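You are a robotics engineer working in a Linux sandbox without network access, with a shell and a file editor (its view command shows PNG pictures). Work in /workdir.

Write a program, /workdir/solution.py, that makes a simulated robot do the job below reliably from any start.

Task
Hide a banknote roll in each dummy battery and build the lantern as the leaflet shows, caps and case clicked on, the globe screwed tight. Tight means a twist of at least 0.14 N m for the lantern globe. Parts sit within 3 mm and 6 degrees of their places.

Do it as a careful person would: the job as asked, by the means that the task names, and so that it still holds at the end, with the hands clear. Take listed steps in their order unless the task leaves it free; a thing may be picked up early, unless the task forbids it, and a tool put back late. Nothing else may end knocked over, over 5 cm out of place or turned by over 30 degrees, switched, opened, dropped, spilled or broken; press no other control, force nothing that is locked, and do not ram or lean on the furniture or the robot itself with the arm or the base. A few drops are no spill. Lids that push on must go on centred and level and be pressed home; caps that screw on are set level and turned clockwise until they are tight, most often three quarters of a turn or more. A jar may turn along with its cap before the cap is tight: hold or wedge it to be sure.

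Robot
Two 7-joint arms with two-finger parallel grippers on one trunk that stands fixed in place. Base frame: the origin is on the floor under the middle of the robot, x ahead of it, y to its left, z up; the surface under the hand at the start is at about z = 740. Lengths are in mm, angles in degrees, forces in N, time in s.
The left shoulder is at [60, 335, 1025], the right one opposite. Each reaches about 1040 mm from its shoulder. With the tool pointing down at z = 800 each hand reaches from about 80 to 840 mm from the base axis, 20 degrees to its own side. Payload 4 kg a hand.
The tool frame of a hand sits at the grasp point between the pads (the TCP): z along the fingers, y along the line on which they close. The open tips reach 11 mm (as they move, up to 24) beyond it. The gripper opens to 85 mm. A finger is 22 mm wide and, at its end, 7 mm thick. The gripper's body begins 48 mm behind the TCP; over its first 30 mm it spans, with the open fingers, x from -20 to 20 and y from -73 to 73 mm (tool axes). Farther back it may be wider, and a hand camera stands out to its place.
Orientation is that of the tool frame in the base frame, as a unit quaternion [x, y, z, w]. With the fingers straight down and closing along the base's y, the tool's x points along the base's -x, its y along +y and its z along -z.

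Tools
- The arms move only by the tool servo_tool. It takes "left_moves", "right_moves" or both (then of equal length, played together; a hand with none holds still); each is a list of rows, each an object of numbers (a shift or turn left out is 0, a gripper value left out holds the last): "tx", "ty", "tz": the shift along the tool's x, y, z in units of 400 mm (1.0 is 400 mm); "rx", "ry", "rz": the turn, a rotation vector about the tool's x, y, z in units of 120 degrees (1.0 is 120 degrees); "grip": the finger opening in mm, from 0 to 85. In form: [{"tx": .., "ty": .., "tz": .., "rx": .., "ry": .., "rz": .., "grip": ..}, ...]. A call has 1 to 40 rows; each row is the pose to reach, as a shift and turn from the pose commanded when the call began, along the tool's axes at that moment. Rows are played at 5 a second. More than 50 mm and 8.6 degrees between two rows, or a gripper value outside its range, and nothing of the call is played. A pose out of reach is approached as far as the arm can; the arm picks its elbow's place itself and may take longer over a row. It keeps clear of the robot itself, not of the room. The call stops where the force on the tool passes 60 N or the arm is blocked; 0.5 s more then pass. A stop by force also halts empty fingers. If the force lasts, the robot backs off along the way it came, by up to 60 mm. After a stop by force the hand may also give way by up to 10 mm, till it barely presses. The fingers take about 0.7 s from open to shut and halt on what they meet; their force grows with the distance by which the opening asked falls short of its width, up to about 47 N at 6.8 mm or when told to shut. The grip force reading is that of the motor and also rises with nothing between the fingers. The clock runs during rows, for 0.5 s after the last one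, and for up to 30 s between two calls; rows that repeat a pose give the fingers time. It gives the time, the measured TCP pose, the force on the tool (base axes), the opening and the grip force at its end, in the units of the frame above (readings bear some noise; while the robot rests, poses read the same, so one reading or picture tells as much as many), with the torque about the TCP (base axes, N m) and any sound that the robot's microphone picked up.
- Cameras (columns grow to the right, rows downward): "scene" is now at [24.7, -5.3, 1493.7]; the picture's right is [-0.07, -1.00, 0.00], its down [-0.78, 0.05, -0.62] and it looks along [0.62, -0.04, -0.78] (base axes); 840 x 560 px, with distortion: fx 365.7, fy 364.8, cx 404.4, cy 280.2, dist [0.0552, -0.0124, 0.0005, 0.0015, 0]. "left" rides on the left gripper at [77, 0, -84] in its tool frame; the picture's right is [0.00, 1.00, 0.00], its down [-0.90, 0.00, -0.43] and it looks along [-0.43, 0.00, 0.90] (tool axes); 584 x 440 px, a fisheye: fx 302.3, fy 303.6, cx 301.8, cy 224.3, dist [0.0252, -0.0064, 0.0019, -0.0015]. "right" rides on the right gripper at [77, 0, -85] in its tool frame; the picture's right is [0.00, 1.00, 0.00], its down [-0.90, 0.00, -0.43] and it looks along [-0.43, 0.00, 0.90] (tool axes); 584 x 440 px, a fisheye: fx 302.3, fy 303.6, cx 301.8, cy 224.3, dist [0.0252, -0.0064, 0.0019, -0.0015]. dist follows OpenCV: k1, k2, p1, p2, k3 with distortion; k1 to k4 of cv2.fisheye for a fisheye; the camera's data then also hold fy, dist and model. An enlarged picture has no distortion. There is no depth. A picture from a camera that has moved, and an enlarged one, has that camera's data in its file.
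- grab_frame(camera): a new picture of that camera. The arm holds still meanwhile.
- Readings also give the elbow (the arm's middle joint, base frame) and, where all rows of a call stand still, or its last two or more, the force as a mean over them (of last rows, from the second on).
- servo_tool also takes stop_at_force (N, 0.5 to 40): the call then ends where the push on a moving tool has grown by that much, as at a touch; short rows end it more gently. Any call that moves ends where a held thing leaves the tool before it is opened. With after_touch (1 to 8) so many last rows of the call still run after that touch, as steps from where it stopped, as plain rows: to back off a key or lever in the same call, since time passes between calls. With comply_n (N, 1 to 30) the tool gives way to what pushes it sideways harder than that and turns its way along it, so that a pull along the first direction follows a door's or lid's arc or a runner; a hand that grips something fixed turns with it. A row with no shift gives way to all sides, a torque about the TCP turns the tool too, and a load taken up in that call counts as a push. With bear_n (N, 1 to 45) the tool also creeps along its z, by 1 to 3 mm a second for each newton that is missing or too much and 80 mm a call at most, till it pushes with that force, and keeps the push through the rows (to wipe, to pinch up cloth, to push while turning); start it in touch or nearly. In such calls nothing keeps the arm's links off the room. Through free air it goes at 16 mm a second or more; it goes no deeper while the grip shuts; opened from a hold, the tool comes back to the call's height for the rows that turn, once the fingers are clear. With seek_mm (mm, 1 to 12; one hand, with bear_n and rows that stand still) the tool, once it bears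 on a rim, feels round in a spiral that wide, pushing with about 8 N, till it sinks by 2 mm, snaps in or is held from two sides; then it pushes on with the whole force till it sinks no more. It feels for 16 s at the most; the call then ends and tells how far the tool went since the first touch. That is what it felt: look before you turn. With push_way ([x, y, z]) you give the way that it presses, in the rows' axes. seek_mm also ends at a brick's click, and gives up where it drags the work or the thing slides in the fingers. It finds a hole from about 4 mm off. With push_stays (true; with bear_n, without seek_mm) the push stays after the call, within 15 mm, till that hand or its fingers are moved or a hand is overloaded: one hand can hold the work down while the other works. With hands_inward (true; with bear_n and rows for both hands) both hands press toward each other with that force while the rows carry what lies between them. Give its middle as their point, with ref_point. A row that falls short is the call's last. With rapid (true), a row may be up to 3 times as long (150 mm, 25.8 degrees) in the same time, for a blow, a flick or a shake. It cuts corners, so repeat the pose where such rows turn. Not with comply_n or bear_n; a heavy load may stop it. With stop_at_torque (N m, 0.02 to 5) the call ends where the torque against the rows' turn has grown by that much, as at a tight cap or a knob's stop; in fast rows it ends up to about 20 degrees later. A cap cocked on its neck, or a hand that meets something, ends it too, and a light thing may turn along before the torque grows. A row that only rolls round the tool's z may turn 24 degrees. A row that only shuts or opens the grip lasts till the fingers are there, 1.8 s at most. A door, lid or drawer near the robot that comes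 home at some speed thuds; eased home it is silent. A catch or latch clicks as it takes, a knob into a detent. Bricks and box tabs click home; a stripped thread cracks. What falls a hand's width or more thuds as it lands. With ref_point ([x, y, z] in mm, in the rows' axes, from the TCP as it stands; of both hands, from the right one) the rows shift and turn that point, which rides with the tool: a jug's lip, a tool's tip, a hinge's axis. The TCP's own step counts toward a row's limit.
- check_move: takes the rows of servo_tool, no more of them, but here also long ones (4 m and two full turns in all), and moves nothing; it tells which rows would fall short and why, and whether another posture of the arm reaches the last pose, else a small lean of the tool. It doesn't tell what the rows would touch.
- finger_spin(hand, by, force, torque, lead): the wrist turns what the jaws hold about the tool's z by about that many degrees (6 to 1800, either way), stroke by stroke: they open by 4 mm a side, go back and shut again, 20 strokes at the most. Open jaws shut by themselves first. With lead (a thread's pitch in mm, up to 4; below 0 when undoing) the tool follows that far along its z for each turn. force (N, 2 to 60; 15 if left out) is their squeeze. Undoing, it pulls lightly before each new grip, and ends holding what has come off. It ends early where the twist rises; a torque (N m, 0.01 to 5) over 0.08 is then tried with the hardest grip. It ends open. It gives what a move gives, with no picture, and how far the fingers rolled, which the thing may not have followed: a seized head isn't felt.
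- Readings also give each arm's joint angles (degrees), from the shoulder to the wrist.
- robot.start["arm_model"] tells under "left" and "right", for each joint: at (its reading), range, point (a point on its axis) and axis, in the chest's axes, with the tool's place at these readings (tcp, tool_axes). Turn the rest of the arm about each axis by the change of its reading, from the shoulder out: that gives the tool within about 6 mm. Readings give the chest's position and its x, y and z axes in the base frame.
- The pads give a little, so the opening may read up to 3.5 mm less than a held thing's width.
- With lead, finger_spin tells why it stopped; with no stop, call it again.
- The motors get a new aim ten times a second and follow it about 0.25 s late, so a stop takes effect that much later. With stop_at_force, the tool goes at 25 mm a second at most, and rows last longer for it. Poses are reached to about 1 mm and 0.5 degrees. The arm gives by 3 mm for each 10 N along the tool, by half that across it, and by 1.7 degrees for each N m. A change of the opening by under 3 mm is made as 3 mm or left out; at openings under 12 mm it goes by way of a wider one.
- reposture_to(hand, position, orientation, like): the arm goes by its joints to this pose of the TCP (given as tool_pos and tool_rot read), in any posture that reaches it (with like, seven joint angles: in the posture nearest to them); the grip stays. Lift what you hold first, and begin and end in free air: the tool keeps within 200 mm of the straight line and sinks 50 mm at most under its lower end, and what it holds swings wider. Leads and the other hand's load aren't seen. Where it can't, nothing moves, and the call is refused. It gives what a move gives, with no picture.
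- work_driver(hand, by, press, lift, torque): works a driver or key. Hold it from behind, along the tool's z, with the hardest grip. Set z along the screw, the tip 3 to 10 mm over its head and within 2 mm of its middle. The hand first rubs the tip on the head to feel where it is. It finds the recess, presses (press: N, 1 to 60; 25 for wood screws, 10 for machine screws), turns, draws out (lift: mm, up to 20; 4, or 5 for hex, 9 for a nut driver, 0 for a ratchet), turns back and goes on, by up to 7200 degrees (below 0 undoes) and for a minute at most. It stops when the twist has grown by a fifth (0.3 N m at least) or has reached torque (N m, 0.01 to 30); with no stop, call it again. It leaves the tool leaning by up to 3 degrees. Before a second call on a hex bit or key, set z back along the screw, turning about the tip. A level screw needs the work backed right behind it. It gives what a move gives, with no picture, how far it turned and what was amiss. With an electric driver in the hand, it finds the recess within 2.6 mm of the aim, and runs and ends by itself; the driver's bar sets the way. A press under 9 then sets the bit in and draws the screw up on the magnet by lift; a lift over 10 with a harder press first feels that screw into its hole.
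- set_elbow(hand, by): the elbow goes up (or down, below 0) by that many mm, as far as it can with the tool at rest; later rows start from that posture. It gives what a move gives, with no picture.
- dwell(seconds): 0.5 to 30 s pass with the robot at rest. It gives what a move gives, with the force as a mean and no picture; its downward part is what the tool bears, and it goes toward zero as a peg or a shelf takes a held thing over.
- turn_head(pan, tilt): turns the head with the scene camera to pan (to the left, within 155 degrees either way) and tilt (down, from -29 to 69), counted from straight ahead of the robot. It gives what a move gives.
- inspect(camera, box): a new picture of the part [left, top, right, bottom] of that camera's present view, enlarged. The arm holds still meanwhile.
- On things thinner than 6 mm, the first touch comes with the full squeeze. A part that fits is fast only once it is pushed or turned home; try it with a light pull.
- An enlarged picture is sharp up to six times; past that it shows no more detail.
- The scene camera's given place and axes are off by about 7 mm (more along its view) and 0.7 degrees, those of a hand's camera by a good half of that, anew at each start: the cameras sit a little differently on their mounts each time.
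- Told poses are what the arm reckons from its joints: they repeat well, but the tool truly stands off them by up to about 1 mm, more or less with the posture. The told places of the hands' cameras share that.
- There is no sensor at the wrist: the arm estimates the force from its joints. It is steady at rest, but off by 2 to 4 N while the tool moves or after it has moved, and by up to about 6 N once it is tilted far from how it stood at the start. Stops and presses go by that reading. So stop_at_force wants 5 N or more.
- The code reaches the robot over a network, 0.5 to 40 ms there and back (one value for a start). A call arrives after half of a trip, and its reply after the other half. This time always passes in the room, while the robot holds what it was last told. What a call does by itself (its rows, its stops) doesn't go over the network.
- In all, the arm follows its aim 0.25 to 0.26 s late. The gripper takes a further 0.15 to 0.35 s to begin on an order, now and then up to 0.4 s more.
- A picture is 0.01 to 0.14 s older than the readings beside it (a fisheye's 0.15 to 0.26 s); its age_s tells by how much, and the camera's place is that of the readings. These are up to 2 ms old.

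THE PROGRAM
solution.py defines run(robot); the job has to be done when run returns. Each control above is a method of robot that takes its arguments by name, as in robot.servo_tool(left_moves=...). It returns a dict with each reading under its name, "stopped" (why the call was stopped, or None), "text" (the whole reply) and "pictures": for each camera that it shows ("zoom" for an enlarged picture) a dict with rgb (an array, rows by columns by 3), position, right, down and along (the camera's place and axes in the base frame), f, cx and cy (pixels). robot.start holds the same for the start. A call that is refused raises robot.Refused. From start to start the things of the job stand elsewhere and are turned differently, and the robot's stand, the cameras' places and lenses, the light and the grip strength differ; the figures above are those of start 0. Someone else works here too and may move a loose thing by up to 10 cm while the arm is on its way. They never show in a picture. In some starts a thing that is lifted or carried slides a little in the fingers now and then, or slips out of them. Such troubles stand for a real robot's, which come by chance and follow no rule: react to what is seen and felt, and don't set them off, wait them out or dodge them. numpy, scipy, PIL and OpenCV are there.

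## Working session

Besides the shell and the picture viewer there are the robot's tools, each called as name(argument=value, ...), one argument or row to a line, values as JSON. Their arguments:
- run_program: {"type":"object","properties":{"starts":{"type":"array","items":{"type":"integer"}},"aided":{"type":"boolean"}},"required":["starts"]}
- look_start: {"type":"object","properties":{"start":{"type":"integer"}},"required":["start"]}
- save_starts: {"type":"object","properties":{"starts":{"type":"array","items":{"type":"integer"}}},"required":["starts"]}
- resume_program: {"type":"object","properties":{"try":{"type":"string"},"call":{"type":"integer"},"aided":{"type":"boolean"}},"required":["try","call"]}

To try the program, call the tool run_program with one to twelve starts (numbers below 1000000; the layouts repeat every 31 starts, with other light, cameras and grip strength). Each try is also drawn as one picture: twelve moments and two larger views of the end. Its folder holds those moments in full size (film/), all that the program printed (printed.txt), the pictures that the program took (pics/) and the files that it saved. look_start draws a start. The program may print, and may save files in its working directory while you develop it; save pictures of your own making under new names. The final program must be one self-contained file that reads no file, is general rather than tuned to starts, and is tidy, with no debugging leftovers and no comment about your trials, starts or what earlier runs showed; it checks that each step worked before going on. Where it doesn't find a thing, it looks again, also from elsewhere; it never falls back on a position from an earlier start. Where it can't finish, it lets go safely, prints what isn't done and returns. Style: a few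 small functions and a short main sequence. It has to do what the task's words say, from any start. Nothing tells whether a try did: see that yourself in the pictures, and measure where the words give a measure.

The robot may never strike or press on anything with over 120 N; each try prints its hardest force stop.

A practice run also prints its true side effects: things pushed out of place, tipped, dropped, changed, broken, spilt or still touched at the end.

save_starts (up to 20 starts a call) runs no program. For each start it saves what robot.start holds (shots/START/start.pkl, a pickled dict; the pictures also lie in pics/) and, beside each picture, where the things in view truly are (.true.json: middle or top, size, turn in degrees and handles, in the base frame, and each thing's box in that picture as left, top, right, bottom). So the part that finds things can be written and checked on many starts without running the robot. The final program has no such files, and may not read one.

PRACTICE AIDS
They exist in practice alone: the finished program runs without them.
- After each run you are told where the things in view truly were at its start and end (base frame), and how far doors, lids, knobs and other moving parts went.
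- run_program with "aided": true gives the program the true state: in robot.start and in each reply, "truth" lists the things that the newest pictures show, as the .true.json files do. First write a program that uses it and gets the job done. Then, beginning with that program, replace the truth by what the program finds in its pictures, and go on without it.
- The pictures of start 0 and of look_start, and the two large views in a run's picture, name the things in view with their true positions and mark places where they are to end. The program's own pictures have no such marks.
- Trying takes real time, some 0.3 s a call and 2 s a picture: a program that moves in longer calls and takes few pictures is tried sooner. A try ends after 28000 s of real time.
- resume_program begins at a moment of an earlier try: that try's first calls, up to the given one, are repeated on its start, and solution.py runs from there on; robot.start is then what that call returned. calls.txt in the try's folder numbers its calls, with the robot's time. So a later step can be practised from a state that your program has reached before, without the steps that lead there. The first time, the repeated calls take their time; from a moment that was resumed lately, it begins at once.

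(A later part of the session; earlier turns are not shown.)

View /workdir/pics/m.png

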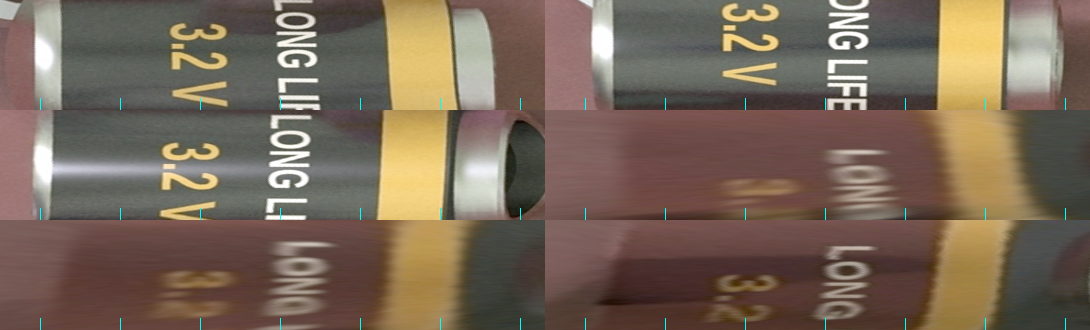

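```bash
cd /workdir && wc -l src/*.py dev/*.py && cat src/1_geometry.py src/2_parts.py
```

```text
   83 src/1_geometry.py
  128 src/2_parts.py
  124 src/3_arm.py
  134 src/4_vision.py
  184 src/5_find.py
  147 src/6_plan.py
  162 src/7_cell.py
  186 src/8_job.py
  107 dev/base.py
   32 dev/col.py
   43 dev/collect.py
   56 dev/debug.py
   15 dev/drop.py
   13 dev/e.py
    6 dev/e1.py
    6 dev/ed.py
    8 dev/elb.py
   26 dev/lib.py
   12 dev/low.py
   57 dev/meas.py
   20 dev/meas2.py
    9 dev/meas3.py
    7 dev/peek.py
    6 dev/s1.py
   39 dev/sim.py
    7 dev/sw.py
    9 dev/sw2.py
    8 dev/tc.py
   17 dev/tm.py
   24 dev/ts.py
   31 dev/tv.py
   34 dev/x.py
 1740 total
"""Builds the lantern of the leaflet: batteries, banknote rolls, caps, case, globe.

Lengths are in mm, angles in degrees, poses are 4x4 matrices. A part's frame has its origin in the middle of its
underside and z along its axis. The frame of the bench lies on the jig that holds the lantern's foot.
"""
import re
from contextlib import suppress
from dataclasses import dataclass
from functools import cached_property, lru_cache
from itertools import islice, product

import cv2
import numpy as np
from numpy.linalg import inv, norm
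from scipy.optimize import least_squares, minimize
from scipy.spatial.transform import Rotation


class Setback(Exception):
    """Something did not work."""


class Impasse(Setback):
    """A part cannot be found or reached."""


class Misfit(Setback):
    """A part sits badly in its seat."""


# ---------------------------------------------------------------- poses

def shift(x=0, y=0, z=0):
    pose = np.eye(4)
    pose[:3, 3] = x, y, z
    return pose


def turn(x=0, y=0, z=0):
    """The pose that turns by a rotation vector."""
    pose = np.eye(4)
    pose[:3, :3] = cv2.Rodrigues(np.radians([x, y, z]))[0]
    return pose


def rotvec(pose):
    return Rotation.from_matrix(pose[:3, :3]).as_rotvec(degrees=True)


def placed(point, pose):
    """The orientation of pose, at point."""
    return shift(*(point - pose[:3, 3])) @ pose


def apply(pose, points):
    return np.asarray(points) @ pose[:3, :3].T + pose[:3, 3]


def unit(vector):
    return vector / norm(vector)


def tilt(pose):
    return np.degrees(np.arccos(np.clip(pose[2, 2], -1, 1)))


def heading(pose):
    """The turn about the vertical that takes the base's y to the pose's y."""
    return np.degrees(np.arctan2(-pose[0, 1], pose[1, 1]))


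def gap(pose, other):
    """The distance and the angle between the axes of two poses."""
    return norm(pose[:3, 3] - other[:3, 3]), tilt(inv(pose) @ other)


def downward(yaw, lean=0):
    return turn(z=yaw) @ turn(y=180 + lean)


UP = np.array([0.0, 0.0, 1.0])


# ---------------------------------------------------------------- parts

PALE, DARK, GREEN, GOLD, PINK, BRASS, STEEL, RED, WHITE = range(1, 10)
WEIGHTS = np.float32([1, 1, 0.6, 1, 3, 1, 1, 3, 1, 1])  # how much each of these colours tells
WORKTOP = 530, 0, 740                        # the table in front of the robot
TWIST = 0.4                                  # N m, well over what counts as tight
TABLE = -16                                  # the table's height in the bench frame
WALL = 635                                   # on the left, in the bench frame
BOARD, BOARD_SIZE = shift(-10, 0, -8), (130, 280)
JIG_RIM = 40.75, 58.75
ANY_SLANT, ANY_HEADING, HALF_TURNS = range(-150, 151, 15), range(0, 360, 30), range(0, 360, 180)


def outline(z, radius, flat_y=0, flat_x=0, y=0):
    """A level circle, drawn out into a rounded rectangle by the flats."""
    angles = np.radians(np.concatenate([np.linspace(a, a + 90, 10) for a in (0, 90, 180, 270)]))
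    corners = np.repeat([[1, 1], [-1, 1], [-1, -1], [1, -1]], 10, axis=0) * [flat_x, flat_y] + [0, y]
    return np.c_[corners + radius * np.c_[np.cos(angles), np.sin(angles)], np.full(len(angles), z)]


@dataclass(eq=False)
class Hold:
    """A family of grips on a part."""
    width: float
    low: float                                   # how far the pads stay from the part's far end
    past: float                                  # how far the fingertips go past the part's axis
    slants: range = range(-30, 31, 10)           # between the fingers and that axis
    reverse: float = 0                           # where fingers that come from below cross that axis
    sides: range = range(0, 360, 15)             # around that axis
    twist: float = 0                             # 90 to close along that axis

    @property
    def opening(self):
        return self.width + 20


@dataclass(eq=False)
class Kind:
    name: str
    colour: int          # the colour by which it is spotted
    pieces: list         # colour, (z, radius, flats) of the lower outline, the same of the upper one
    fitting: Hold = None
    turning: tuple = ()
    headings: range = ANY_HEADING                # how it may be turned in its seat

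    @cached_property
    def hulls(self):
        return np.array([np.vstack([outline(*piece[1]), outline(*piece[-1])]) for piece in self.pieces])

    @cached_property
    def length(self):
        return self.hulls[..., 2].max()

    @cached_property
    def radius(self):
        return self.hulls[..., 0].max()

    @cached_property
    def reach(self):
        return norm(self.hulls - [0, 0, self.length / 2], axis=2).max()

    @cached_property
    def lying(self):
        return shift(-self.length / 2, 0, self.radius) @ turn(y=90)

    @cached_property
    def upside_down(self):
        return shift(z=self.length) @ turn(y=180)


@dataclass(eq=False)
class Thing:
    kind: Kind
    pose: np.ndarray

    @property
    def middle(self):
        return apply(self.pose, [0, 0, self.kind.length / 2])

    @property
    def points(self):
        return apply(self.pose, self.kind.hulls).reshape(-1, 3)

    def moved(self, way):
        return Thing(self.kind, shift(*way) @ self.pose)


def by_ends(length, past):
    return Hold(length, length / 2 - 11, past, range(-90, 91, 180), twist=90)


JIG = Kind("jig", PALE, [(PALE, (0, 0, 62.5, 44.5)), (DARK, (0.01, 0, 55, 37))])
JIG_ON_BOARD = Kind("jig", PALE, [(RED, (-8, 0, 75, 57)), *JIG.pieces])
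SOCKETS = Kind("sockets", DARK, [(DARK, (0, 20, 20), (26, 20, 20))])
PARTS_BOARD = Kind("parts board", RED, [(RED, (0, 0, 273.5, 123.5))])
BATTERY = Kind("battery", GOLD, [
    (DARK, (0, 17), (41, 17)), (GOLD, (41, 17), (48, 17)), (DARK, (48, 17), (51, 17)), (DARK, (51, 15), (58, 15)),
    (PALE, (58.01, 15)), (DARK, (58.02, 13))], Hold(34, 28, 10), (Hold(34, 22, 7, ANY_SLANT, 22), by_ends(58, 2)))
ROLL = Kind("banknote roll", PINK, [(DARK, (-0.01, 1.8)), (PINK, (0, 12), (65, 12)), (DARK, (65.01, 1.8))],
            Hold(24, 48, 8), (Hold(24, 30, 2.5, ANY_SLANT, 28), by_ends(65, -3)))
CAP = Kind("cap", BRASS, [(BRASS, (0, 17), (20, 17)), (STEEL, (20.5, 4.5), (22, 4))],
           Hold(34, 6.5, 8), (Hold(34, 3, 6, ANY_SLANT, 7), by_ends(22, 2)))
CASE = Kind("case", GREEN, [
    (GREEN, (0, 23.5, 19.5), (80, 23.5, 19.5)), (DARK, (80, 16), (90, 16)), (GOLD, (90, 6), (116, 5.5))],
    Hold(47, 56, 12, range(1), sides=range(90, 360, 180)), (Hold(32, 81.5, 11, range(-100, 101, 10), 97),), HALF_TURNS)
GLOBE = Kind("globe", GREEN, [
    (GREEN, (0, 23), (12, 23)), (GREEN, (12, 27.2), (15, 27.2)), (WHITE, (15, 27.2), (58, 27.2)),
    (GREEN, (58, 28.6), (63, 28.6)), (GREEN, (63, 28.6), (71, 11)), (WHITE, (83, 1.8, 6), (87, 1.8, 1)),
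    (WHITE, (75, 1.8, 0, 0, -9), (83, 1.8, 0, 0, -7)), (WHITE, (75, 1.8, 0, 0, 9), (83, 1.8, 0, 0, 7))],
    Hold(57, 43, 17, range(1)), (Hold(54, 17, 11, ANY_SLANT, 34), Hold(54, 22, 3, ANY_SLANT, 34)), HALF_TURNS)


@dataclass
class Step:
    """A picture of the leaflet."""
    kind: Kind
    places: tuple            # along the foot
    home: float              # the height of the part when it is home
    loose: float             # how much higher it is let go
    shoulder: float          # the height on the part at which fingertips press it
    spread: float            # and their opening
    clicks: bool = False


PAIR = -19.6, 19.6
STEPS = [Step(BATTERY, PAIR, 4, 0, 58, 16), Step(ROLL, PAIR, 7, 9, 65, 0), Step(CAP, PAIR, 56, 1, 22, 0, clicks=True),
         Step(CASE, (0,), 4, 1, 80, 46, clicks=True), Step(GLOBE, (0,), 84, 8, 67, 40)]
```

```bash
cd /workdir && cat src/3_arm.py src/4_vision.py
```

```text
# ---------------------------------------------------------------- arms

class Arm:
    UPPER_ARM, FOREARM, HAND = 420.8, 314.4, 309.5
    STIFFNESS = 1.5          # N per mm

    def __init__(self, robot, name):
        self.robot, self.name, self.reply = robot, name, robot.start
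        self.side = 1 if name == "left" else -1
        self.shoulder = np.array([60, 335 * self.side, 1025])
        self.middle_yaw = 180 - 35 * self.side
        self.home = shift(430, 330 * self.side - 30, 1120) @ downward(self.middle_yaw)
        self.camera = Camera(robot, name, self)
        self.wall = 500                        # taken to be close by until the bench is found
        self.clicked, self.mishaps = False, []

    def call(self, control, **arguments):
        self.reply = getattr(self.robot, control)(**arguments)
        self.clicked |= bool(re.search("heard:.*(snap|click)", self.reply["text"]))

    def reading(self, name):
        return self.reply[f"{self.name}_{name}"]

    @property
    def pose(self):
        return shift(*self.reading("tool_pos")) @ turn(*Rotation.from_quat(self.reading("tool_rot")).as_rotvec(True))

    def yaw(self, pose):
        """The heading of a tool pose, counted within the wrist's range."""
        ahead, aside, _ = apply(pose, [0, 0, -self.HAND]) - self.shoulder
        middle = 180 + np.degrees(np.arctan2(aside, ahead)) - 7 * self.side
        return (heading(pose) - middle + 180) % 360 - 180 + middle

    def joint_places(self, pose, swing=20):
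        """Where elbow and wrist are for a tool pose, with the elbow swung outward from its highest place."""
        wrist = apply(pose, [0, 0, -self.HAND])
        span, way = norm(wrist - self.shoulder), unit(wrist - self.shoulder)
        aside = apply(turn(*-swing * self.side * way), unit(UP - way * way[2]))
        along = min(1, (self.UPPER_ARM ** 2 - self.FOREARM ** 2 + span ** 2) / (2 * span * self.UPPER_ARM))
        return np.array([self.shoulder + self.UPPER_ARM * (along * way + np.sqrt(1 - along ** 2) * aside), wrist])

    def wall_gap(self, pose):
        """How near the wall elbow or wrist may get. The elbow swings out for a low wrist or a hand that points in."""
        height = apply(pose, [0, 0, -self.HAND])[2] - self.shoulder[2]
        return self.wall - self.joint_places(pose, min(90, 55 - height / 14 - 45 * self.side * pose[1, 2]))[:, 1].max()

    def posture(self, pose):
        """The joint angles for a tool pose."""
        elbow, wrist = self.joint_places(pose)
        upper, fore = unit(elbow - self.shoulder), unit(wrist - elbow)
        hinge = unit(np.cross(upper, fore))
        shoulder = np.c_[np.cross(hinge, upper), hinge, upper]
        hand = np.c_[np.cross(hinge, fore), hinge, fore].T @ (pose @ turn(z=180))[:3, :3]
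        first, last = Rotation.from_matrix([shoulder, hand]).as_euler("ZYZ", degrees=True)
        return np.r_[first, np.degrees(np.arccos(upper @ fore)), last] * [-self.side, 1, self.side, 1, self.side, 1, self.side]

    def strain(self, pose):
        """About 0 for an easy pose, 1 or more near the joints' ends, infinite beyond them."""
        if not 275 < norm(apply(pose, [0, 0, -self.HAND]) - self.shoulder) < 731:
            return np.inf
        used = np.abs(self.posture(pose)[3:] - [75, 0, 62, 0]) / [68, 140, 52, 168]
        return np.inf if used.max() > 1 else np.sum(used ** 4)

    def aims(self, point, yaw):
        """Poses that point down at a point, leaning more or less toward the shoulder."""
        axis = unit(np.cross(point - self.shoulder, UP))
        return [shift(*point) @ turn(*lean * axis) @ downward(yaw) for lean in (-25, 0, 15, 30)]

    def line(self, start, end, step=40):
        """Poses from start to end, each within one row of the last, turning the way that the wrist can."""
        swing = self.yaw(end) - self.yaw(start)
        rest = rotvec(inv(turn(z=swing) @ start) @ end)
        way = end[:3, 3] - start[:3, 3]
        count = int(max(norm(way) / step, norm(swing * start[2, :3] + rest) / 7, np.hypot(swing, norm(rest)) / 7)) + 1
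        return [placed(start[:3, 3] + t * way, turn(z=t * swing) @ start @ turn(*t * rest))
                for t in np.arange(1, count + 1) / count]

    def route(self, corners, step=30):
        """Poses along straight lines through the corners, with a short rest at each."""
        return [pose for start, end in zip(corners, corners[1:]) for pose in self.line(start, end, step) + [end]]

    def rows(self, poses):
        rows, last, back = [], np.zeros(3), inv(self.pose)
        for pose in poses:
            step = back @ pose
            angle = rotvec(step)
            last = angle - 360 * unit(angle) if norm(angle - last) > 180 else angle
            rows.append(dict(zip(("tx", "ty", "tz", "rx", "ry", "rz"), np.r_[step[:3, 3] / 400, last / 120].tolist())))
        return {f"{self.name}_moves": rows}

    def can_follow(self, poses):
        every = len(poses) // 40 + 1
        return "fall short" not in self.robot.check_move(**self.rows(poses[::-every][::-1]))["text"]

    def follow(self, poses, **options):
        """Plays the poses, few at a time while the elbow is near the wall; False if the robot stopped on the way."""
        while poses:
            if self.wall - self.reading("elbow")[1] < 150:
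                with suppress(self.robot.Refused):
                    self.call("set_elbow", hand=self.name, by=100)
            count = 40 if options else int(np.clip((self.wall - self.reading("elbow")[1] - 90) / 25, 2, 40))
            self.call("servo_tool", **self.rows(poses[:count]), **options)
            if self.reply["stopped"]:
                return False
            poses = poses[count:]
        return True

    def move(self, pose, step=40, **options):
        return self.follow(self.line(self.pose, pose, step), **options)

    def reposture(self, pose):
        self.call("reposture_to", hand=self.name, position=pose[:3, 3].tolist(), like=self.posture(pose).tolist(),
                  orientation=Rotation.from_matrix(pose[:3, :3]).as_quat().tolist())

    def grip(self, opening):
        self.call("servo_tool", **{f"{self.name}_moves": [{"grip": opening}]})

    def push(self, force, **options):
        """Presses down with a force and eases off again."""
        self.follow([self.pose] * 10, bear_n=min(force, 45), push_way=(-self.pose[2, :3]).tolist(), **options)
        if force > 45:
            self.move(shift(z=(45 - force) / self.STIFFNESS) @ self.pose, 2)
        self.move(shift(z=max(0, self.reading("ft_force")[2] - 5) / self.STIFFNESS) @ self.pose, 10)


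# ---------------------------------------------------------------- pictures

def told_pose(picture):
    pose = np.eye(4)
    pose[:3] = np.transpose([picture[key] for key in ("right", "down", "along", "position")])
    return pose


def colour_votes(rgb):
    """For each colour and pixel a vote from -1 (not that colour) to 1."""
    red, green, blue = cv2.split(np.log(rgb + 4))
    warm, cool, light = red - green, blue - green, rgb.max(axis=2)
    grey = np.minimum(0.2 - np.abs(warm), cool + 0.3) / 0.06
    margins = {
        PALE: [grey, (light - 55) / 15],
        WHITE: [grey + 0.5, 0 * grey + 0.05],        # says little, for the table looks the same
        DARK: [(46 - light) / 12 + 2 * grey.clip(0, 1), (warm + 0.22) / 0.06],
        GREEN: [(-0.17 - warm) / 0.06, (-0.12 - cool) / 0.06],
        GOLD: [(-0.33 - cool) / 0.12, (warm + 0.1) / 0.06, (0.6 - warm) / 0.15, (light - 35) / 10],
        PINK: [(warm - 0.1) / 0.06, (cool - 0.25 * warm + 0.1) / 0.05, (light - 35) / 10],
        BRASS: [(-0.3 - cool) / 0.12, (warm + 0.1) / 0.06, (light - 25) / 10],
        STEEL: [(cool + 0.45) / 0.12, (0.25 - warm) / 0.06],
        RED: [(warm - 0.25) / 0.06, (0.03 - cool) / 0.05, (cool + 0.27) / 0.1]}
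    return np.stack([0 * warm] + [np.min(margins[colour], axis=0).clip(-1, 1) for colour in sorted(margins)])


class View:
    """An undistorted picture. Its fourth channel tells how much each pixel counts."""

    def __init__(self, image, lens, pose):
        self.image, self.lens, self.pose = image, lens, pose
        self.matrix = lens @ inv(pose)[:3]

    @cached_property
    def votes(self):
        return colour_votes(self.image[..., :3]) * self.image[..., 3] * WEIGHTS[:, None, None]

    def project(self, points):
        pixels = apply(self.matrix, points)
        return pixels[..., :2] / np.maximum(pixels[..., 2:], 10)

    def cast(self, pixels, height):
        """Where the rays through pixels come down to a height."""
        rays = np.insert(np.asarray(pixels, float), 2, 1, axis=-1) @ inv(self.matrix[:, :3]).T
        return self.pose[:3, 3] + rays * (height - self.pose[2, 3]) / rays[..., 2:]

    def brightness(self, points):
        smooth = cv2.GaussianBlur(self.image[..., 1], (0, 0), 1)
        return cv2.remap(smooth, self.project(points).astype(np.float32), None, cv2.INTER_LINEAR)

    def crop(self, point, radius, size):
        """A small square view of what lies within radius of point."""
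        scale = size / 2 * apply(inv(self.pose), point)[2] / (radius * self.lens[0, 0])
        warp = np.diag([scale, scale, 1])
        warp[:2, 2] = size / 2 - scale * self.project(point)
        smooth = cv2.GaussianBlur(self.image, (0, 0), 0.4 / scale)
        return View(cv2.warpAffine(smooth, warp[:2], (size, size)), warp @ self.lens, self.pose)

    def draw(self, thing):
        """The colour that each pixel would have from the thing; 0 beside it."""
        hulls = thing.kind.hulls
        pixels = (16 * self.project(apply(thing.pose, hulls))).round().astype(np.int32)
        eye = (self.pose[:3, 3] - thing.pose[:3, 3]) @ thing.pose[:3, 2]
        drawing = np.zeros(self.image.shape[:2], np.uint8)
        for piece in np.argsort(np.minimum(eye - hulls[:, 0, 2], hulls[:, -1, 2] - eye)):
            cv2.fillConvexPoly(drawing, cv2.convexHull(pixels[piece]), thing.kind.pieces[piece][0], shift=4)
        return drawing

    def support(self, thing):
        """The votes of the pixels that the thing would cover."""
        drawing = self.draw(thing).ravel()
        covered = np.flatnonzero(drawing)
        return self.votes.reshape(len(self.votes), -1)[drawing[covered], covered]

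    def without(self, things):
        """This view without the pixels that the things explain."""
        image = self.image.copy()
        for drawing in map(self.draw, things):
            for colour in np.unique(drawing[drawing > 0]):
                image[widen(drawing == colour, 3) & (self.votes[colour] > -0.5), 3] = 0
        return View(image, self.lens, self.pose)

    def learn(self, thing):
        """Adapts the votes to the colours that this picture has on the thing and around it."""
        drawing = self.draw(thing)
        red, green, blue = cv2.split(np.log(self.image[..., :3] + 4))
        codes = np.stack([(red + green - 3) * 3.5, (red - green + 0.7) * 14, (blue - green + 1.6) * 14], axis=2)
        codes = codes.astype(int).clip(0, 31) @ [1024, 32, 1]
        for colour in np.unique(drawing[drawing > 0]):
            inside = drawing == colour
            own, other = (np.bincount(codes[mask], minlength=32 ** 3) / (mask.sum() + 1)
                          for mask in (inside, widen(inside, 10) & ~inside))
            learnt = ((own - other) / (own + other + 1e-3))[codes] * self.image[..., 3]
            self.votes[colour] = 0.3 * self.votes[colour] + 0.7 * WEIGHTS[colour] * learnt


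def widen(mask, pixels):
    return cv2.dilate(mask.astype(np.uint8), np.ones((2 * pixels + 1,) * 2)) > 0


class Camera:
    def __init__(self, robot, name, arm=None):
        self.robot, self.name, self.arm = robot, name, arm
        self.first = robot.grab_frame(camera=name)["pictures"][name]
        self.mount = inv(self.carrier) @ told_pose(self.first)
        self.error, self.gains = np.eye(4), np.ones(3)

    @property
    def carrier(self):
        return self.arm.pose if self.arm else np.eye(4)

    def shoot(self, point, radius):
        """An enlarged view of what lies within radius of point."""
        rays = apply(inv(self.carrier @ self.mount), point) + radius * np.array(list(product((-1, 0, 1), (-1, 0, 1), [0])))
        sideways = norm(rays[:, :2], axis=1, keepdims=True) + 1e-9
        angles = np.arctan2(sideways, rays[:, 2:]).clip(0, 0.9)
        pixels = rays[:, :2] / sideways * self.first["f"] * (angles if self.arm else np.tan(angles))
        pixels = np.clip(pixels + [self.first["cx"], self.first["cy"]], 0, self.first["rgb"].shape[1::-1])
        box = np.r_[pixels.min(axis=0), pixels.max(axis=0)].round().tolist()
        zoom = self.robot.inspect(camera=self.name, box=box)["pictures"]["zoom"]
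        lens = np.array([[zoom["f"], 0, zoom["cx"]], [0, zoom["f"], zoom["cy"]], [0, 0, 1]])
        image = np.insert(zoom["rgb"] * self.gains, 3, 1, axis=2).astype(np.float32)
        return View(image, lens, told_pose(zoom) @ self.error)

    def balance(self, view):
        """Takes the colour cast out, by the red of the parts board."""
        colours = view.image[..., :3].reshape(-1, 3) + 4
        tints = np.log(colours / colours[:, 1:2])
        red = (np.abs(tints - [0.42, 0, -0.2]) < 0.2).all(axis=1) & (colours[:, 1] > 35)
        if red.mean() < 0.02:
            raise Setback("the parts board is not in sight")
        self.gains *= np.exp([0.42, 0, -0.05] - np.median(tints[red], axis=0))
```

```bash
cd /workdir && cat src/5_find.py
```

```text
# ---------------------------------------------------------------- finding things

def score(thing, views):
    return sum(view.support(thing).sum() for view in views)


def agreement(thing, views):
    """The share of the thing's telling colour that the views show, where it is not hidden."""
    colour = thing.kind.colour
    votes = np.concatenate([view.votes[colour][view.draw(thing) == colour] for view in views])
    return np.sum(votes > 0) / max(np.count_nonzero(votes), 0.3 * len(votes), 1)


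def fit(thing, views, steps):
    """Moves a thing to where it best matches the views. steps: the first shifts and turns to try; 0 holds an axis."""
    pivot = shift(*thing.middle)
    local, moves = inv(pivot) @ thing.pose, np.diag(steps)[np.nonzero(steps)]

    def moved(amounts):
        move = amounts @ moves
        return Thing(thing.kind, pivot @ shift(*move[:3]) @ turn(*move[3:]) @ local)

    simplex = np.eye(len(moves) + 1, len(moves), -1)
    options = dict(initial_simplex=simplex, maxfev=40 * len(moves), xatol=0.02, fatol=np.inf)
    return moved(minimize(lambda x: -score(moved(x), views), simplex[0], method="Nelder-Mead", options=options).x)


def refine(thing, views, steps):
    """Fits from coarse to fine."""
    for size, scale in (100, 1), (200, 0.4), (300, 0.15):
        crops = [view.crop(thing.middle, 1.15 * thing.kind.reach + 4, size) for view in views]
        for crop in crops if size > 100 else []:
            crop.learn(thing)
        for sign in 1, -0.6:
            thing = fit(thing, crops, sign * scale * np.array(steps))
    return thing


def slide(thing, crop):
    """Slides a thing from the middle of a crop to the place at its height that matches best."""
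    drawing = crop.draw(thing)
    scores = sum(cv2.filter2D(crop.votes[colour], -1, np.float32(drawing == colour), borderType=cv2.BORDER_CONSTANT)
                 for colour in np.unique(drawing[drawing > 0]))
    return thing.moved(crop.cast(cv2.minMaxLoc(scores)[3], thing.middle[2]) - thing.middle)


def guesses(kind, view, place):
    """How a part would best rest near a place on the floor: upright, lying either way, and upside down."""
    def best(poses):
        things = [Thing(kind, shift(*place) @ pose) for pose in poses]
        crop = view.crop(things[0].middle, kind.reach + 30, 72)
        return max((slide(thing, crop) for thing in things), key=lambda thing: score(thing, [crop]))

    yield best(turn(z=angle) for angle in (range(0, 180, 20) if kind.headings is HALF_TURNS else [0]))
    yield (lying := best(turn(z=angle) @ kind.lying for angle in range(0, 360, 20)))
    yield best(turn(z=heading(lying.pose) + angle) @ kind.lying for angle in (160, 180, 200))
    if kind in (BATTERY, CAP):
        yield best([kind.upside_down])


def floor_under(point, bench):
    on_board = (np.abs(apply(inv(bench @ BOARD), point)[:2]) < BOARD_SIZE).all()
    return np.r_[point[:2], bench[2, 3] + (BOARD[2, 3] if on_board else TABLE)]


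def sightings(kind, view, bench):
    """The places on the table, in front of the leaflet, where the view shows the part's colour."""
    points = view.cast(np.argwhere(view.votes[kind.colour] > 0.3)[:, ::-1], bench[2, 3] + kind.length / 3)
    ahead, aside, _ = apply(inv(bench), points).T
    points = points[(-440 < ahead) & (ahead < np.where(np.abs(aside) < 320, 150, 300)) & (np.abs(aside) < WALL)]
    cells, members, counts = np.unique(points[:, :2] // 40, axis=0, return_inverse=True, return_counts=True)
    return [floor_under(points[members.ravel() == cell].mean(axis=0), bench)
            for cell in np.argsort(-counts)[:10] if counts[cell] > 8]


def spot(kinds, view, bench, seated):
    """The loose parts that a view shows, roughly placed. seated: parts as they would be if they fell into a seat."""
    things = []
    for kind in kinds:
        found = [thing for place in sightings(kind, view, bench) for thing in guesses(kind, view, place)]
        found += [thing for thing in seated if thing.kind is kind]
        best = max((thing for thing in found if agreement(thing, [view]) > 0.25), key=lambda t: score(t, [view]), default=None)
        if best:
            best = fit(best, [view.crop(best.middle, kind.reach + 10, 100)], [2, 2, 0, 0, 0, 8])
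        if best and agreement(best, [view]) > 0.35:
            things.append(best)
            view = view.without([best])
    return things


def loosen(guess, views):
    """Lets a guess that suits the first view rise and tilt until it suits them all."""
    ray = unit(views[0].pose[:3, 3] - guess.middle)
    guess = max((guess.moved(rise * ray) for rise in range(0, 121, 10)), key=lambda thing: score(thing, views[1:]))
    crops = [view.crop(guess.middle, guess.kind.reach + 15, 80) for view in views]
    return fit(fit(guess, crops, [3, 3, 6, 0, 0, 0]), crops, [2, 2, 2, 8, 8, 8])


def settle(thing, views, bench):
    """Takes a part that is almost flat on the floor to be quite so."""
    kind, pose = thing.kind, thing.pose
    if kind is ROLL and tilt(pose) > 90:
        pose = pose @ kind.upside_down
    if kind is not CASE and tilt(pose) > 45:
        pose = pose @ turn(z=np.degrees(np.arctan2(-pose[2, 1], -pose[2, 0])))
    for rest in np.eye(4), kind.lying, kind.upside_down:
        flat = Thing(kind, shift(*floor_under(thing.middle, bench)) @ turn(z=heading(pose)) @ rest)
        if norm(flat.middle - thing.middle) < 4.5 and gap(flat.pose, pose)[1] < 9:
            return refine(flat, views, [2, 2, 0, 0, 0, 6])
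    return Thing(kind, pose)


def measure(guess, views, bench, seated):
    """The exact pose of a spotted part, from close views."""
    kind = guess.kind
    found = [guess, *guesses(kind, views[0], floor_under(views[0].cast(views[0].project(guess.middle), bench[2, 3] + 15), bench))]
    found += [thing for thing in seated if norm(thing.middle - guess.middle) < 80]
    thing = max((loosen(thing, views) for thing in found), key=lambda thing: score(thing, views))
    thing = settle(refine(thing, views, [2, 2, 2, 6, 6, 6]), views, bench)
    if kind is GLOBE and tilt(thing.pose) < 45:
        return max((Thing(kind, thing.pose @ turn(z=angle)) for angle in range(0, 180, 3)), key=lambda t: score(t, views))
    return thing


def find_board(view, height):
    """The rough pose of the bench, from the red board."""
    patches = cv2.findContours(np.uint8(view.votes[RED] > 0), cv2.RETR_EXTERNAL, cv2.CHAIN_APPROX_SIMPLE)[0]
    edge = view.cast(max(patches, key=cv2.contourArea)[:, 0], height)
    board = Thing(PARTS_BOARD, shift(*(edge.min(axis=0) + edge.max(axis=0)) / 2))
    for scale in 1, -0.3:
        board = fit(board, [view], scale * np.array([4, 4, 6, 0, 0, 1]))
    if agreement(board, [view]) < 0.5:
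        raise Setback("the parts board is not in sight")
    return board.pose @ inv(BOARD)


def find_leaflet(view, bench):
    """The pose of the leaflet's lower edge: the first bright line behind the board."""
    def contrast(edge):
        strip = np.array([[[x, y, 0] for y in range(-160, 161, 8)] for x in (-3, 6)])
        return np.diff(view.brightness(apply(edge, strip)), axis=0).mean() - 0.2 * edge[0, 3]

    return max((bench @ shift(x, 0, TABLE) @ turn(z=angle) for x in range(134, 230, 2) for angle in range(-8, 9)),
               key=contrast)


def find_jig(view, bench):
    jig = fit(Thing(JIG_ON_BOARD, bench), [view.crop(bench[:3, 3], 100, 60)], [4, 4, 0, 0, 0, 2])
    return refine(jig, [view], [3, 3, 6, 0, 0, 2]).pose


def rim_pixels(view, jig):
    """Pixels on the middle line of the jig's rim."""
    across = np.arange(-70, 71) / 10
    side = np.array([[[x, y, 0] for x in across] for y in range(-30, 31, 4)])
    points = np.vstack([apply(jig @ turn(z=90 * i) @ shift(JIG_RIM[i % 2]), side) for i in range(4)])
    slopes = np.gradient(cv2.blur(view.brightness(points), (5, 1)), axis=1)
    bands = slopes[:, :-75].clip(0) * -slopes[:, 75:]
    rows = np.flatnonzero(bands.max(axis=1) > 0.3 * np.median(bands.max(axis=1)))
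    first = bands[rows].argmax(axis=1)
    return view.project(points[rows, first] / 2 + points[rows, first + 75] / 2)


def calibrate(views, bench):
    """The error of a hand's camera and the exact pose of the bench, from views of the jig from several sides."""
    def poses(x):
        return shift(*x[:3]) @ turn(*x[3:6]), bench @ shift(*x[6:8]) @ turn(z=x[8])

    def misses(x, rims):
        error, jig = poses(x)
        points = [View(view.image, view.lens, inv(jig) @ view.pose @ error).cast(rim, 0) for view, rim in zip(views, rims)]
        return np.r_[(np.abs(np.vstack(points)[:, :2]) - JIG_RIM).max(axis=1), x * [0.3, 0.3, 0.3, 4, 4, 4, 0, 0, 0]]

    seen = [find_jig(view, bench) for view in views]
    for _ in range(3):
        rims = [rim_pixels(view, jig) for view, jig in zip(views, seen)]
        result = least_squares(misses, np.zeros(9), args=[rims], loss="soft_l1", f_scale=0.5)
        error, jig = poses(result.x)
        seen = [view.pose @ inv(view.pose @ error) @ jig for view in views]
    if np.median(np.abs(result.fun)) > 1:
        raise Setback("the views of the jig do not agree")
    return error, jig
```

```bash
cd /workdir && cat src/6_plan.py src/7_cell.py
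```

```text
# ---------------------------------------------------------------- planning

def tip_reach(opening):
    """How far the fingertips stand out beyond the grasp point."""
    return np.sqrt(57.15 ** 2 - (opening / 2 - 5.2) ** 2) - 32.8


@lru_cache
def hand_points(shut, opening):
    """Points that fill the hand and the space that its fingers sweep, in the tool frame."""
    tip, half = tip_reach(shut), opening / 2
    boxes = [((-11, 11), (shut / 2, half + 7.5), (tip - 38, tip)), ((-11, 11), (half, half + 14), (tip - 38, tip - 7)),
             ((-20, 20), (half, half + 31), (-78, tip - 38)), ((-38, 38), (0, 60), (-78, -48)),
             ((38, 97), (0, 25), (-110, -68)), ((-68, -38), (0, 25), (-120, -75)),
             ((-48, 48), (0, 48), (-200, -78)), ((-58, 58), (0, 58), (-360, -200))]
    points = np.vstack([list(product(*(np.linspace(*span, 6) for span in box))) for box in boxes])
    return np.vstack([points, points * [1, -1, 1]])


class Relief:
    """The heights of all that is on the table: as they are, and widened by growing margins."""
    MARGINS = 2, 6, 12, 24

    def __init__(self, bench, leaflet, things):
        board = [outline(0, 0, *BOARD_SIZE[::-1])] + [outline(8, 19, y=ring) for ring in (125, 200)]
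        slope = [outline(2 * back + 16, 0, 300, 100) + [96 + back, 0, 0] for back in range(0, 132, 4)]
        solids = [*apply(bench @ BOARD, board), *apply(leaflet, slope)]
        solids += [hull for thing in things for hull in apply(thing.pose, thing.kind.hulls)]
        self.bench = bench
        self.heights = np.full((700, 600), bench[2, 3] + TABLE, np.float32)
        for solid in sorted(solids, key=lambda solid: solid[:, 2].max()):
            cv2.fillConvexPoly(self.heights, cv2.convexHull(self.cells(solid)), solid[:, 2].max())
        self.widened = np.stack([cv2.dilate(self.heights, self.disc(margin)) for margin in self.MARGINS])

    @staticmethod
    def cells(points):
        return (np.asarray(points)[..., :2] / 2 + [0.5, 350.5]).clip(0, [599, 699]).astype(np.int32)

    @staticmethod
    def disc(radius):
        return cv2.getStructuringElement(cv2.MORPH_ELLIPSE, (radius + 1, radius + 1))

    def clearance(self, points):
        """For each margin, how far the points could sink."""
        columns, rows = self.cells(points).T
        return (points[:, 2] - self.widened[:, rows, columns]).min(axis=1)

    def above(self, pose, points):
        """The pose, raised as far as is needed to keep points in its frame clear of everything."""
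        return shift(z=max(0, 14 - self.clearance(apply(pose, points))[2])) @ pose

    def arch(self, arm, corners, points):
        """A way through the corners: straight up, on over everything, straight down."""
        poses = corners[:1] + arm.route(corners, 24)
        needs = np.array([max(0, 20 - self.clearance(apply(pose, points))[-1]) for pose in poses])
        rows = np.arange(len(poses))
        poses = [shift(z=np.max(needs - 15 * (np.abs(rows - row) - 1).clip(0))) @ pose for row, pose in enumerate(poses)]
        return arm.route([corners[0], poses[0]]) + poses + arm.route([poses[-1], poses[-1], corners[-1]])

    def free_spots(self, near):
        """Level places with room around them, in front of the jig; the nearest first."""
        disc = self.disc(36)
        level = cv2.dilate(self.heights, disc) == cv2.erode(self.heights, disc)
        places = apply(self.bench, list(product(range(-200, 1, 20), range(-240, 241, 20), [0])))
        spots = [shift(*place[:2], self.heights[row, column])
                 for place, (column, row) in zip(places, self.cells(places)) if level[row, column]]
        chosen = []
        for spot in sorted(spots, key=lambda spot: norm(spot[:3, 3] - near)):
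            chosen += [spot] * all(gap(spot, other)[0] > 75 for other in chosen)
        return chosen

    def cost(self, arm, pose, points):
        """How awkward it is to bring a hand down to a pose; infinite if it cannot be done."""
        gaps = self.clearance(apply(pose, points))
        ahead, aside, _ = apply(pose, [0, 0, -arm.HAND])
        crossing = max(0, -arm.side * aside) / max(120, ahead - 350)
        if gaps[0] < 1 or crossing > 1 or arm.wall_gap(pose) < 95:
            return np.inf
        strain = (arm.strain(pose) + arm.strain(shift(z=max(0, 30 - gaps[-1])) @ pose)) / 2
        mishaps = sum(gap(pose, old)[0] < 30 and norm(rotvec(inv(pose) @ old)) < 20 for old in arm.mishaps)
        return (gaps[1:] < 1) @ [1.5, 0.5, 0.1] + 2 * (1 + pose[2, 2] + pose[2, 1] ** 2) + crossing ** 2 + strain + mishaps


@dataclass(eq=False)
class Transfer:
    """A way to take a thing and put it somewhere."""
    arm: Arm
    thing: Thing
    hold: Hold
    grip: np.ndarray         # the tool in the thing's frame
    goal: np.ndarray

    @property
    def load(self):
        """Points on the thing, in the tool frame."""
        return Thing(self.thing.kind, inv(self.grip)).points

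    @property
    def gripped(self):
        return abs(self.arm.reading("grip_width") - self.hold.width) < 3.5


def grips(hold):
    for side, slant in product(hold.sides, hold.slants):
        height = hold.low + np.abs([np.cos(np.radians(slant)), np.sin(np.radians(slant))]) @ [hold.past, 11]
        height = height if abs(slant) <= 90 else hold.reverse
        yield shift(z=height) @ downward(side, slant) @ turn(z=hold.twist) @ shift(z=hold.past - tip_reach(hold.width))


def easiest_transfer(arms, relief, thing, hold, goals):
    """The least awkward way to take the thing to one of the goals, if there is any."""
    taking, leaving = hand_points(hold.width, hold.opening), hand_points(hold.width, hold.width + 10)
    picks = [(relief.cost(arm, thing.pose @ grip, taking), arm, grip) for grip in grips(hold) for arm in arms]
    picks = sorted((pick for pick in picks if pick[0] < np.inf), key=lambda pick: pick[0])
    best, least = None, np.inf
    for (cost, arm, grip), goal in product(picks, goals):
        cost += abs(arm.yaw(goal @ grip) - arm.yaw(thing.pose @ grip)) / 400 + gap(thing.pose, goal)[0] / 600
        if cost < least and (cost := cost + relief.cost(arm, goal @ grip, leaving)) < least:
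            best, least = Transfer(arm, thing, hold, grip, goal), cost
    return best


def resting_poses(kind, spots, relief):
    """The ways to stand a part on the spots, and the ways to lay it there."""
    def fits(pose):
        return relief.clearance(Thing(kind, pose).points)[2] > -1

    standing = [turn(z=angle) for angle in ANY_HEADING]
    lying = [turn(z=way) @ kind.lying @ turn(z=angle) for way in (-80, 80) for angle in kind.headings]
    return [list(filter(fits, (spot @ pose for spot in spots for pose in poses))) for poses in (standing, lying)]


def plan(arms, relief, thing, seat):
    """A transfer into the seat; failing that, one that stands the thing up or lays it where it is easier to take."""
    def into_seat(pose):
        return easiest_transfer(arms, relief, Thing(kind, pose), kind.fitting, [seat @ turn(z=a) for a in kind.headings])

    kind = thing.kind
    if transfer := into_seat(thing.pose):
        return transfer
    spots = list(islice(filter(into_seat, relief.free_spots(np.average([thing.middle, WORKTOP], 0, [1, 3]))), 6))
    either_end = [thing] + [Thing(kind, thing.pose @ kind.upside_down)] * (kind is ROLL)
    for hold, goals, thing in product(kind.turning, resting_poses(kind, spots, relief), either_end):
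        if transfer := easiest_transfer(arms, relief, thing, hold, goals):
            return transfer


# ---------------------------------------------------------------- the workplace

BARE_HAND = hand_points(0, 85)


class Workplace:
    """The robot and what it knows of the table."""

    def __init__(self, robot):
        self.robot = robot
        self.arms = [Arm(robot, "left"), Arm(robot, "right")]
        self.scene = self.bench = self.leaflet = self.held = None
        self.built, self.loose = [], []

    @property
    def fixed(self):
        return [Thing(JIG, self.bench), Thing(SOCKETS, self.bench)] + self.built

    def relief(self):
        return Relief(self.bench, self.leaflet, self.fixed + self.loose)

    def open_seats(self, step):
        seats = [self.bench @ shift(0, place, step.home) for place in step.places]
        taken = [thing.pose for thing in self.built if thing.kind is step.kind]
        return [seat for seat in seats if not any(np.allclose(seat, pose) for pose in taken)]

    def missing(self):
        """The kinds of the parts that are neither fitted nor spotted, those first that are hardest to mistake."""
        known = [thing.kind for thing in self.built + self.loose]
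        counts = {step.kind: len(step.places) - known.count(step.kind) for step in STEPS}
        return [kind for kind in (CASE, GLOBE, ROLL, CAP, BATTERY) for _ in range(counts[kind])]

    def ways(self, arm, start, goal):
        """Ways over everything to the goal, or as near above it as is clear; the easiest first."""
        relief, points = self.relief(), np.vstack([BARE_HAND, self.held.load] if self.held else [BARE_HAND])
        goal = relief.above(goal, points)
        middle = np.r_[520, 100 * arm.side, (start + goal)[2, 3] / 2]
        halts = [placed(middle, pose) for pose in (start, downward(arm.yaw(start)), downward(arm.yaw(goal)), goal)]
        doubtful = []
        for via in [], halts[:1], halts[3:], halts[1:2], halts[2:3], halts[1:3], halts:
            way = relief.arch(arm, [start, *via, goal], points)
            if all(arm.wall_gap(pose) > 80 for pose in way[::2]):
                if all(arm.strain(pose) < np.inf for pose in way[::2]):
                    yield way
                else:
                    doubtful.append(way)
        yield from doubtful

    def travel(self, arm, goal):
        self.park(but=arm)
        way = next(filter(arm.can_follow, self.ways(arm, arm.pose, goal)), None)
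        if not (way and arm.follow(way) and arm.move(way[-1])) or gap(arm.pose, way[-1])[0] > 6:
            if "left the tool" in arm.reply["text"]:
                raise Setback("a part has slipped out of the fingers")
            arm.mishaps.append(goal)
            raise Setback(arm.reply["stopped"] or "a hand cannot get to its goal")

    def park(self, but=None):
        for arm in self.arms:
            if arm is not but and gap(arm.pose, arm.home)[0] > 20:
                self.travel(arm, arm.home)

    def easiest(self, choices):
        """Out of pairs of an arm and a list of poses, the pair that is reached most easily."""
        relief = self.relief()
        options = [(sum(relief.cost(arm, relief.above(pose, BARE_HAND), BARE_HAND) for pose in poses), arm, poses)
                   for arm, poses in choices]
        cost, arm, poses = min(options, key=lambda option: option[0])
        if cost == np.inf:
            raise Impasse("a place is out of reach")
        return arm, poses

    def view_from(self, arm, pose, point, radius):
        self.travel(arm, pose)
        return arm.camera.shoot(point, radius)

    def stands(self, point, offsets, arms, yaws=ANY_HEADING):
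        """An arm and poses of it that have the point at each of the offsets in the tool frame."""
        return self.easiest((arm, [aim @ inv(shift(*offset)) for offset in offsets])
                            for arm, yaw in product(arms, yaws) for aim in arm.aims(point, yaw))

    def close_views(self, point, radius, offsets=((45, -75, 125), (-25, 0, 115), (45, 75, 125))):
        arm, poses = self.stands(point, offsets, self.arms)
        arm.grip(85)
        return [self.view_from(arm, pose, point, radius) for pose in poses]


def take_bearings(place):
    """Finds the board, the leaflet and the jig, and calibrates the cameras on them."""
    for arm in place.arms:
        arm.move(arm.home)
        arm.reposture(arm.home)
    place.robot.turn_head(pan=0, tilt=55)
    scene = place.scene = Camera(place.robot, "scene")
    height = WORKTOP[2] + BOARD[2, 3] - TABLE
    scene.balance(scene.shoot(WORKTOP, (600, 300, 0)))
    view = scene.shoot(find_board(scene.shoot(WORKTOP, (600, 300, 0)), height)[:3, 3], (370, 200, 0))
    seen = find_board(view, height)
    leaflet = inv(seen) @ find_leaflet(view, seen)
    place.bench = placed(view.cast(view.project(seen[:3, 3]), WORKTOP[2] - TABLE), seen)
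    place.leaflet = place.bench @ leaflet
    for arm in place.arms:
        arm.wall = place.bench[1, 3] + WALL
    left, right = (calibrate_hand(place, arm) for arm in place.arms)
    place.bench = shift(*(left + right)[:3, 3] / 2) @ turn(z=heading(left + right))
    place.leaflet = place.bench @ leaflet
    scene.error = inv(view.pose) @ place.bench @ inv(seen) @ view.pose


def calibrate_hand(place, arm):
    """Calibrates a hand's camera on the jig; gives the pose of the bench."""
    jig, views = place.bench[:3, 3], []
    for yaw, offset in [(-100, (40, 0, 100)), (-50, (30, 70, 180)), (-10, (-25, 0, 115)), (20, (0, -70, 120)),
                        (50, (45, 0, 180)), (80, (40, 0, 100))]:
        place.travel(arm, *place.stands(jig, [offset], [arm], [arm.middle_yaw + yaw * arm.side])[1])
        if not views:
            arm.camera.balance(arm.camera.shoot(jig, 120))
        views.append(arm.camera.shoot(jig, 105))
    arm.camera.error, bench = calibrate(views, place.bench)
    return bench


def overviews(place):
    """Pairs of views of the table: by the head, then by the hands from above."""
    yield (place.scene.shoot(apply(place.bench, middle), size)
           for middle, size in [((-40, 0, 0), (370, 200, 0)), ((-80, 0, 0), (WALL, 330, 0))])
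    for aside in 0, -230, 230, -430:
        yield (place.close_views(apply(place.bench, [ahead, aside, 0]), 190, [(20, 0, 230)])[0] for ahead in (40, -210))


def find(place, step):
    """Looks over the table for the loose parts, and gives the exact pose of one that the step needs."""
    place.park()
    place.loose, mistakes = [], []
    seated = [Thing(step.kind, seat) for seat in place.open_seats(step)]
    for views in overviews(place):
        while place.missing() and (view := next(views, None)):
            place.loose += spot(place.missing(), view.without(place.fixed + place.loose + mistakes), place.bench, seated)
        guesses = [thing for thing in place.loose if thing.kind is step.kind]
        for guess in sorted(guesses, key=lambda thing: gap(thing.pose, place.bench)[0]):
            thing = locate(place, guess, seated)
            place.loose.remove(guess)
            if thing:
                place.loose = [other for other in place.loose if norm(other.middle - thing.middle) > step.kind.radius + 8]
                return thing
            mistakes.append(guess)
    raise Impasse(f"the {step.kind.name} is nowhere to be seen")


def locate(place, guess, seated):
    """The exact pose of a part that was spotted, or None if it is not there."""
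    others = place.fixed + [thing for thing in place.loose if thing is not guess]
    for _ in range(3):
        views = [view.without(others) for view in place.close_views(guess.middle, guess.kind.reach + 25)]
        thing = measure(guess, views, place.bench, seated)
        if agreement(thing, views) < 0.3 or thing.middle[2] < WORKTOP[2]:
            return None
        if norm(thing.middle - guess.middle) < 20:
            return thing
        guess = thing
```

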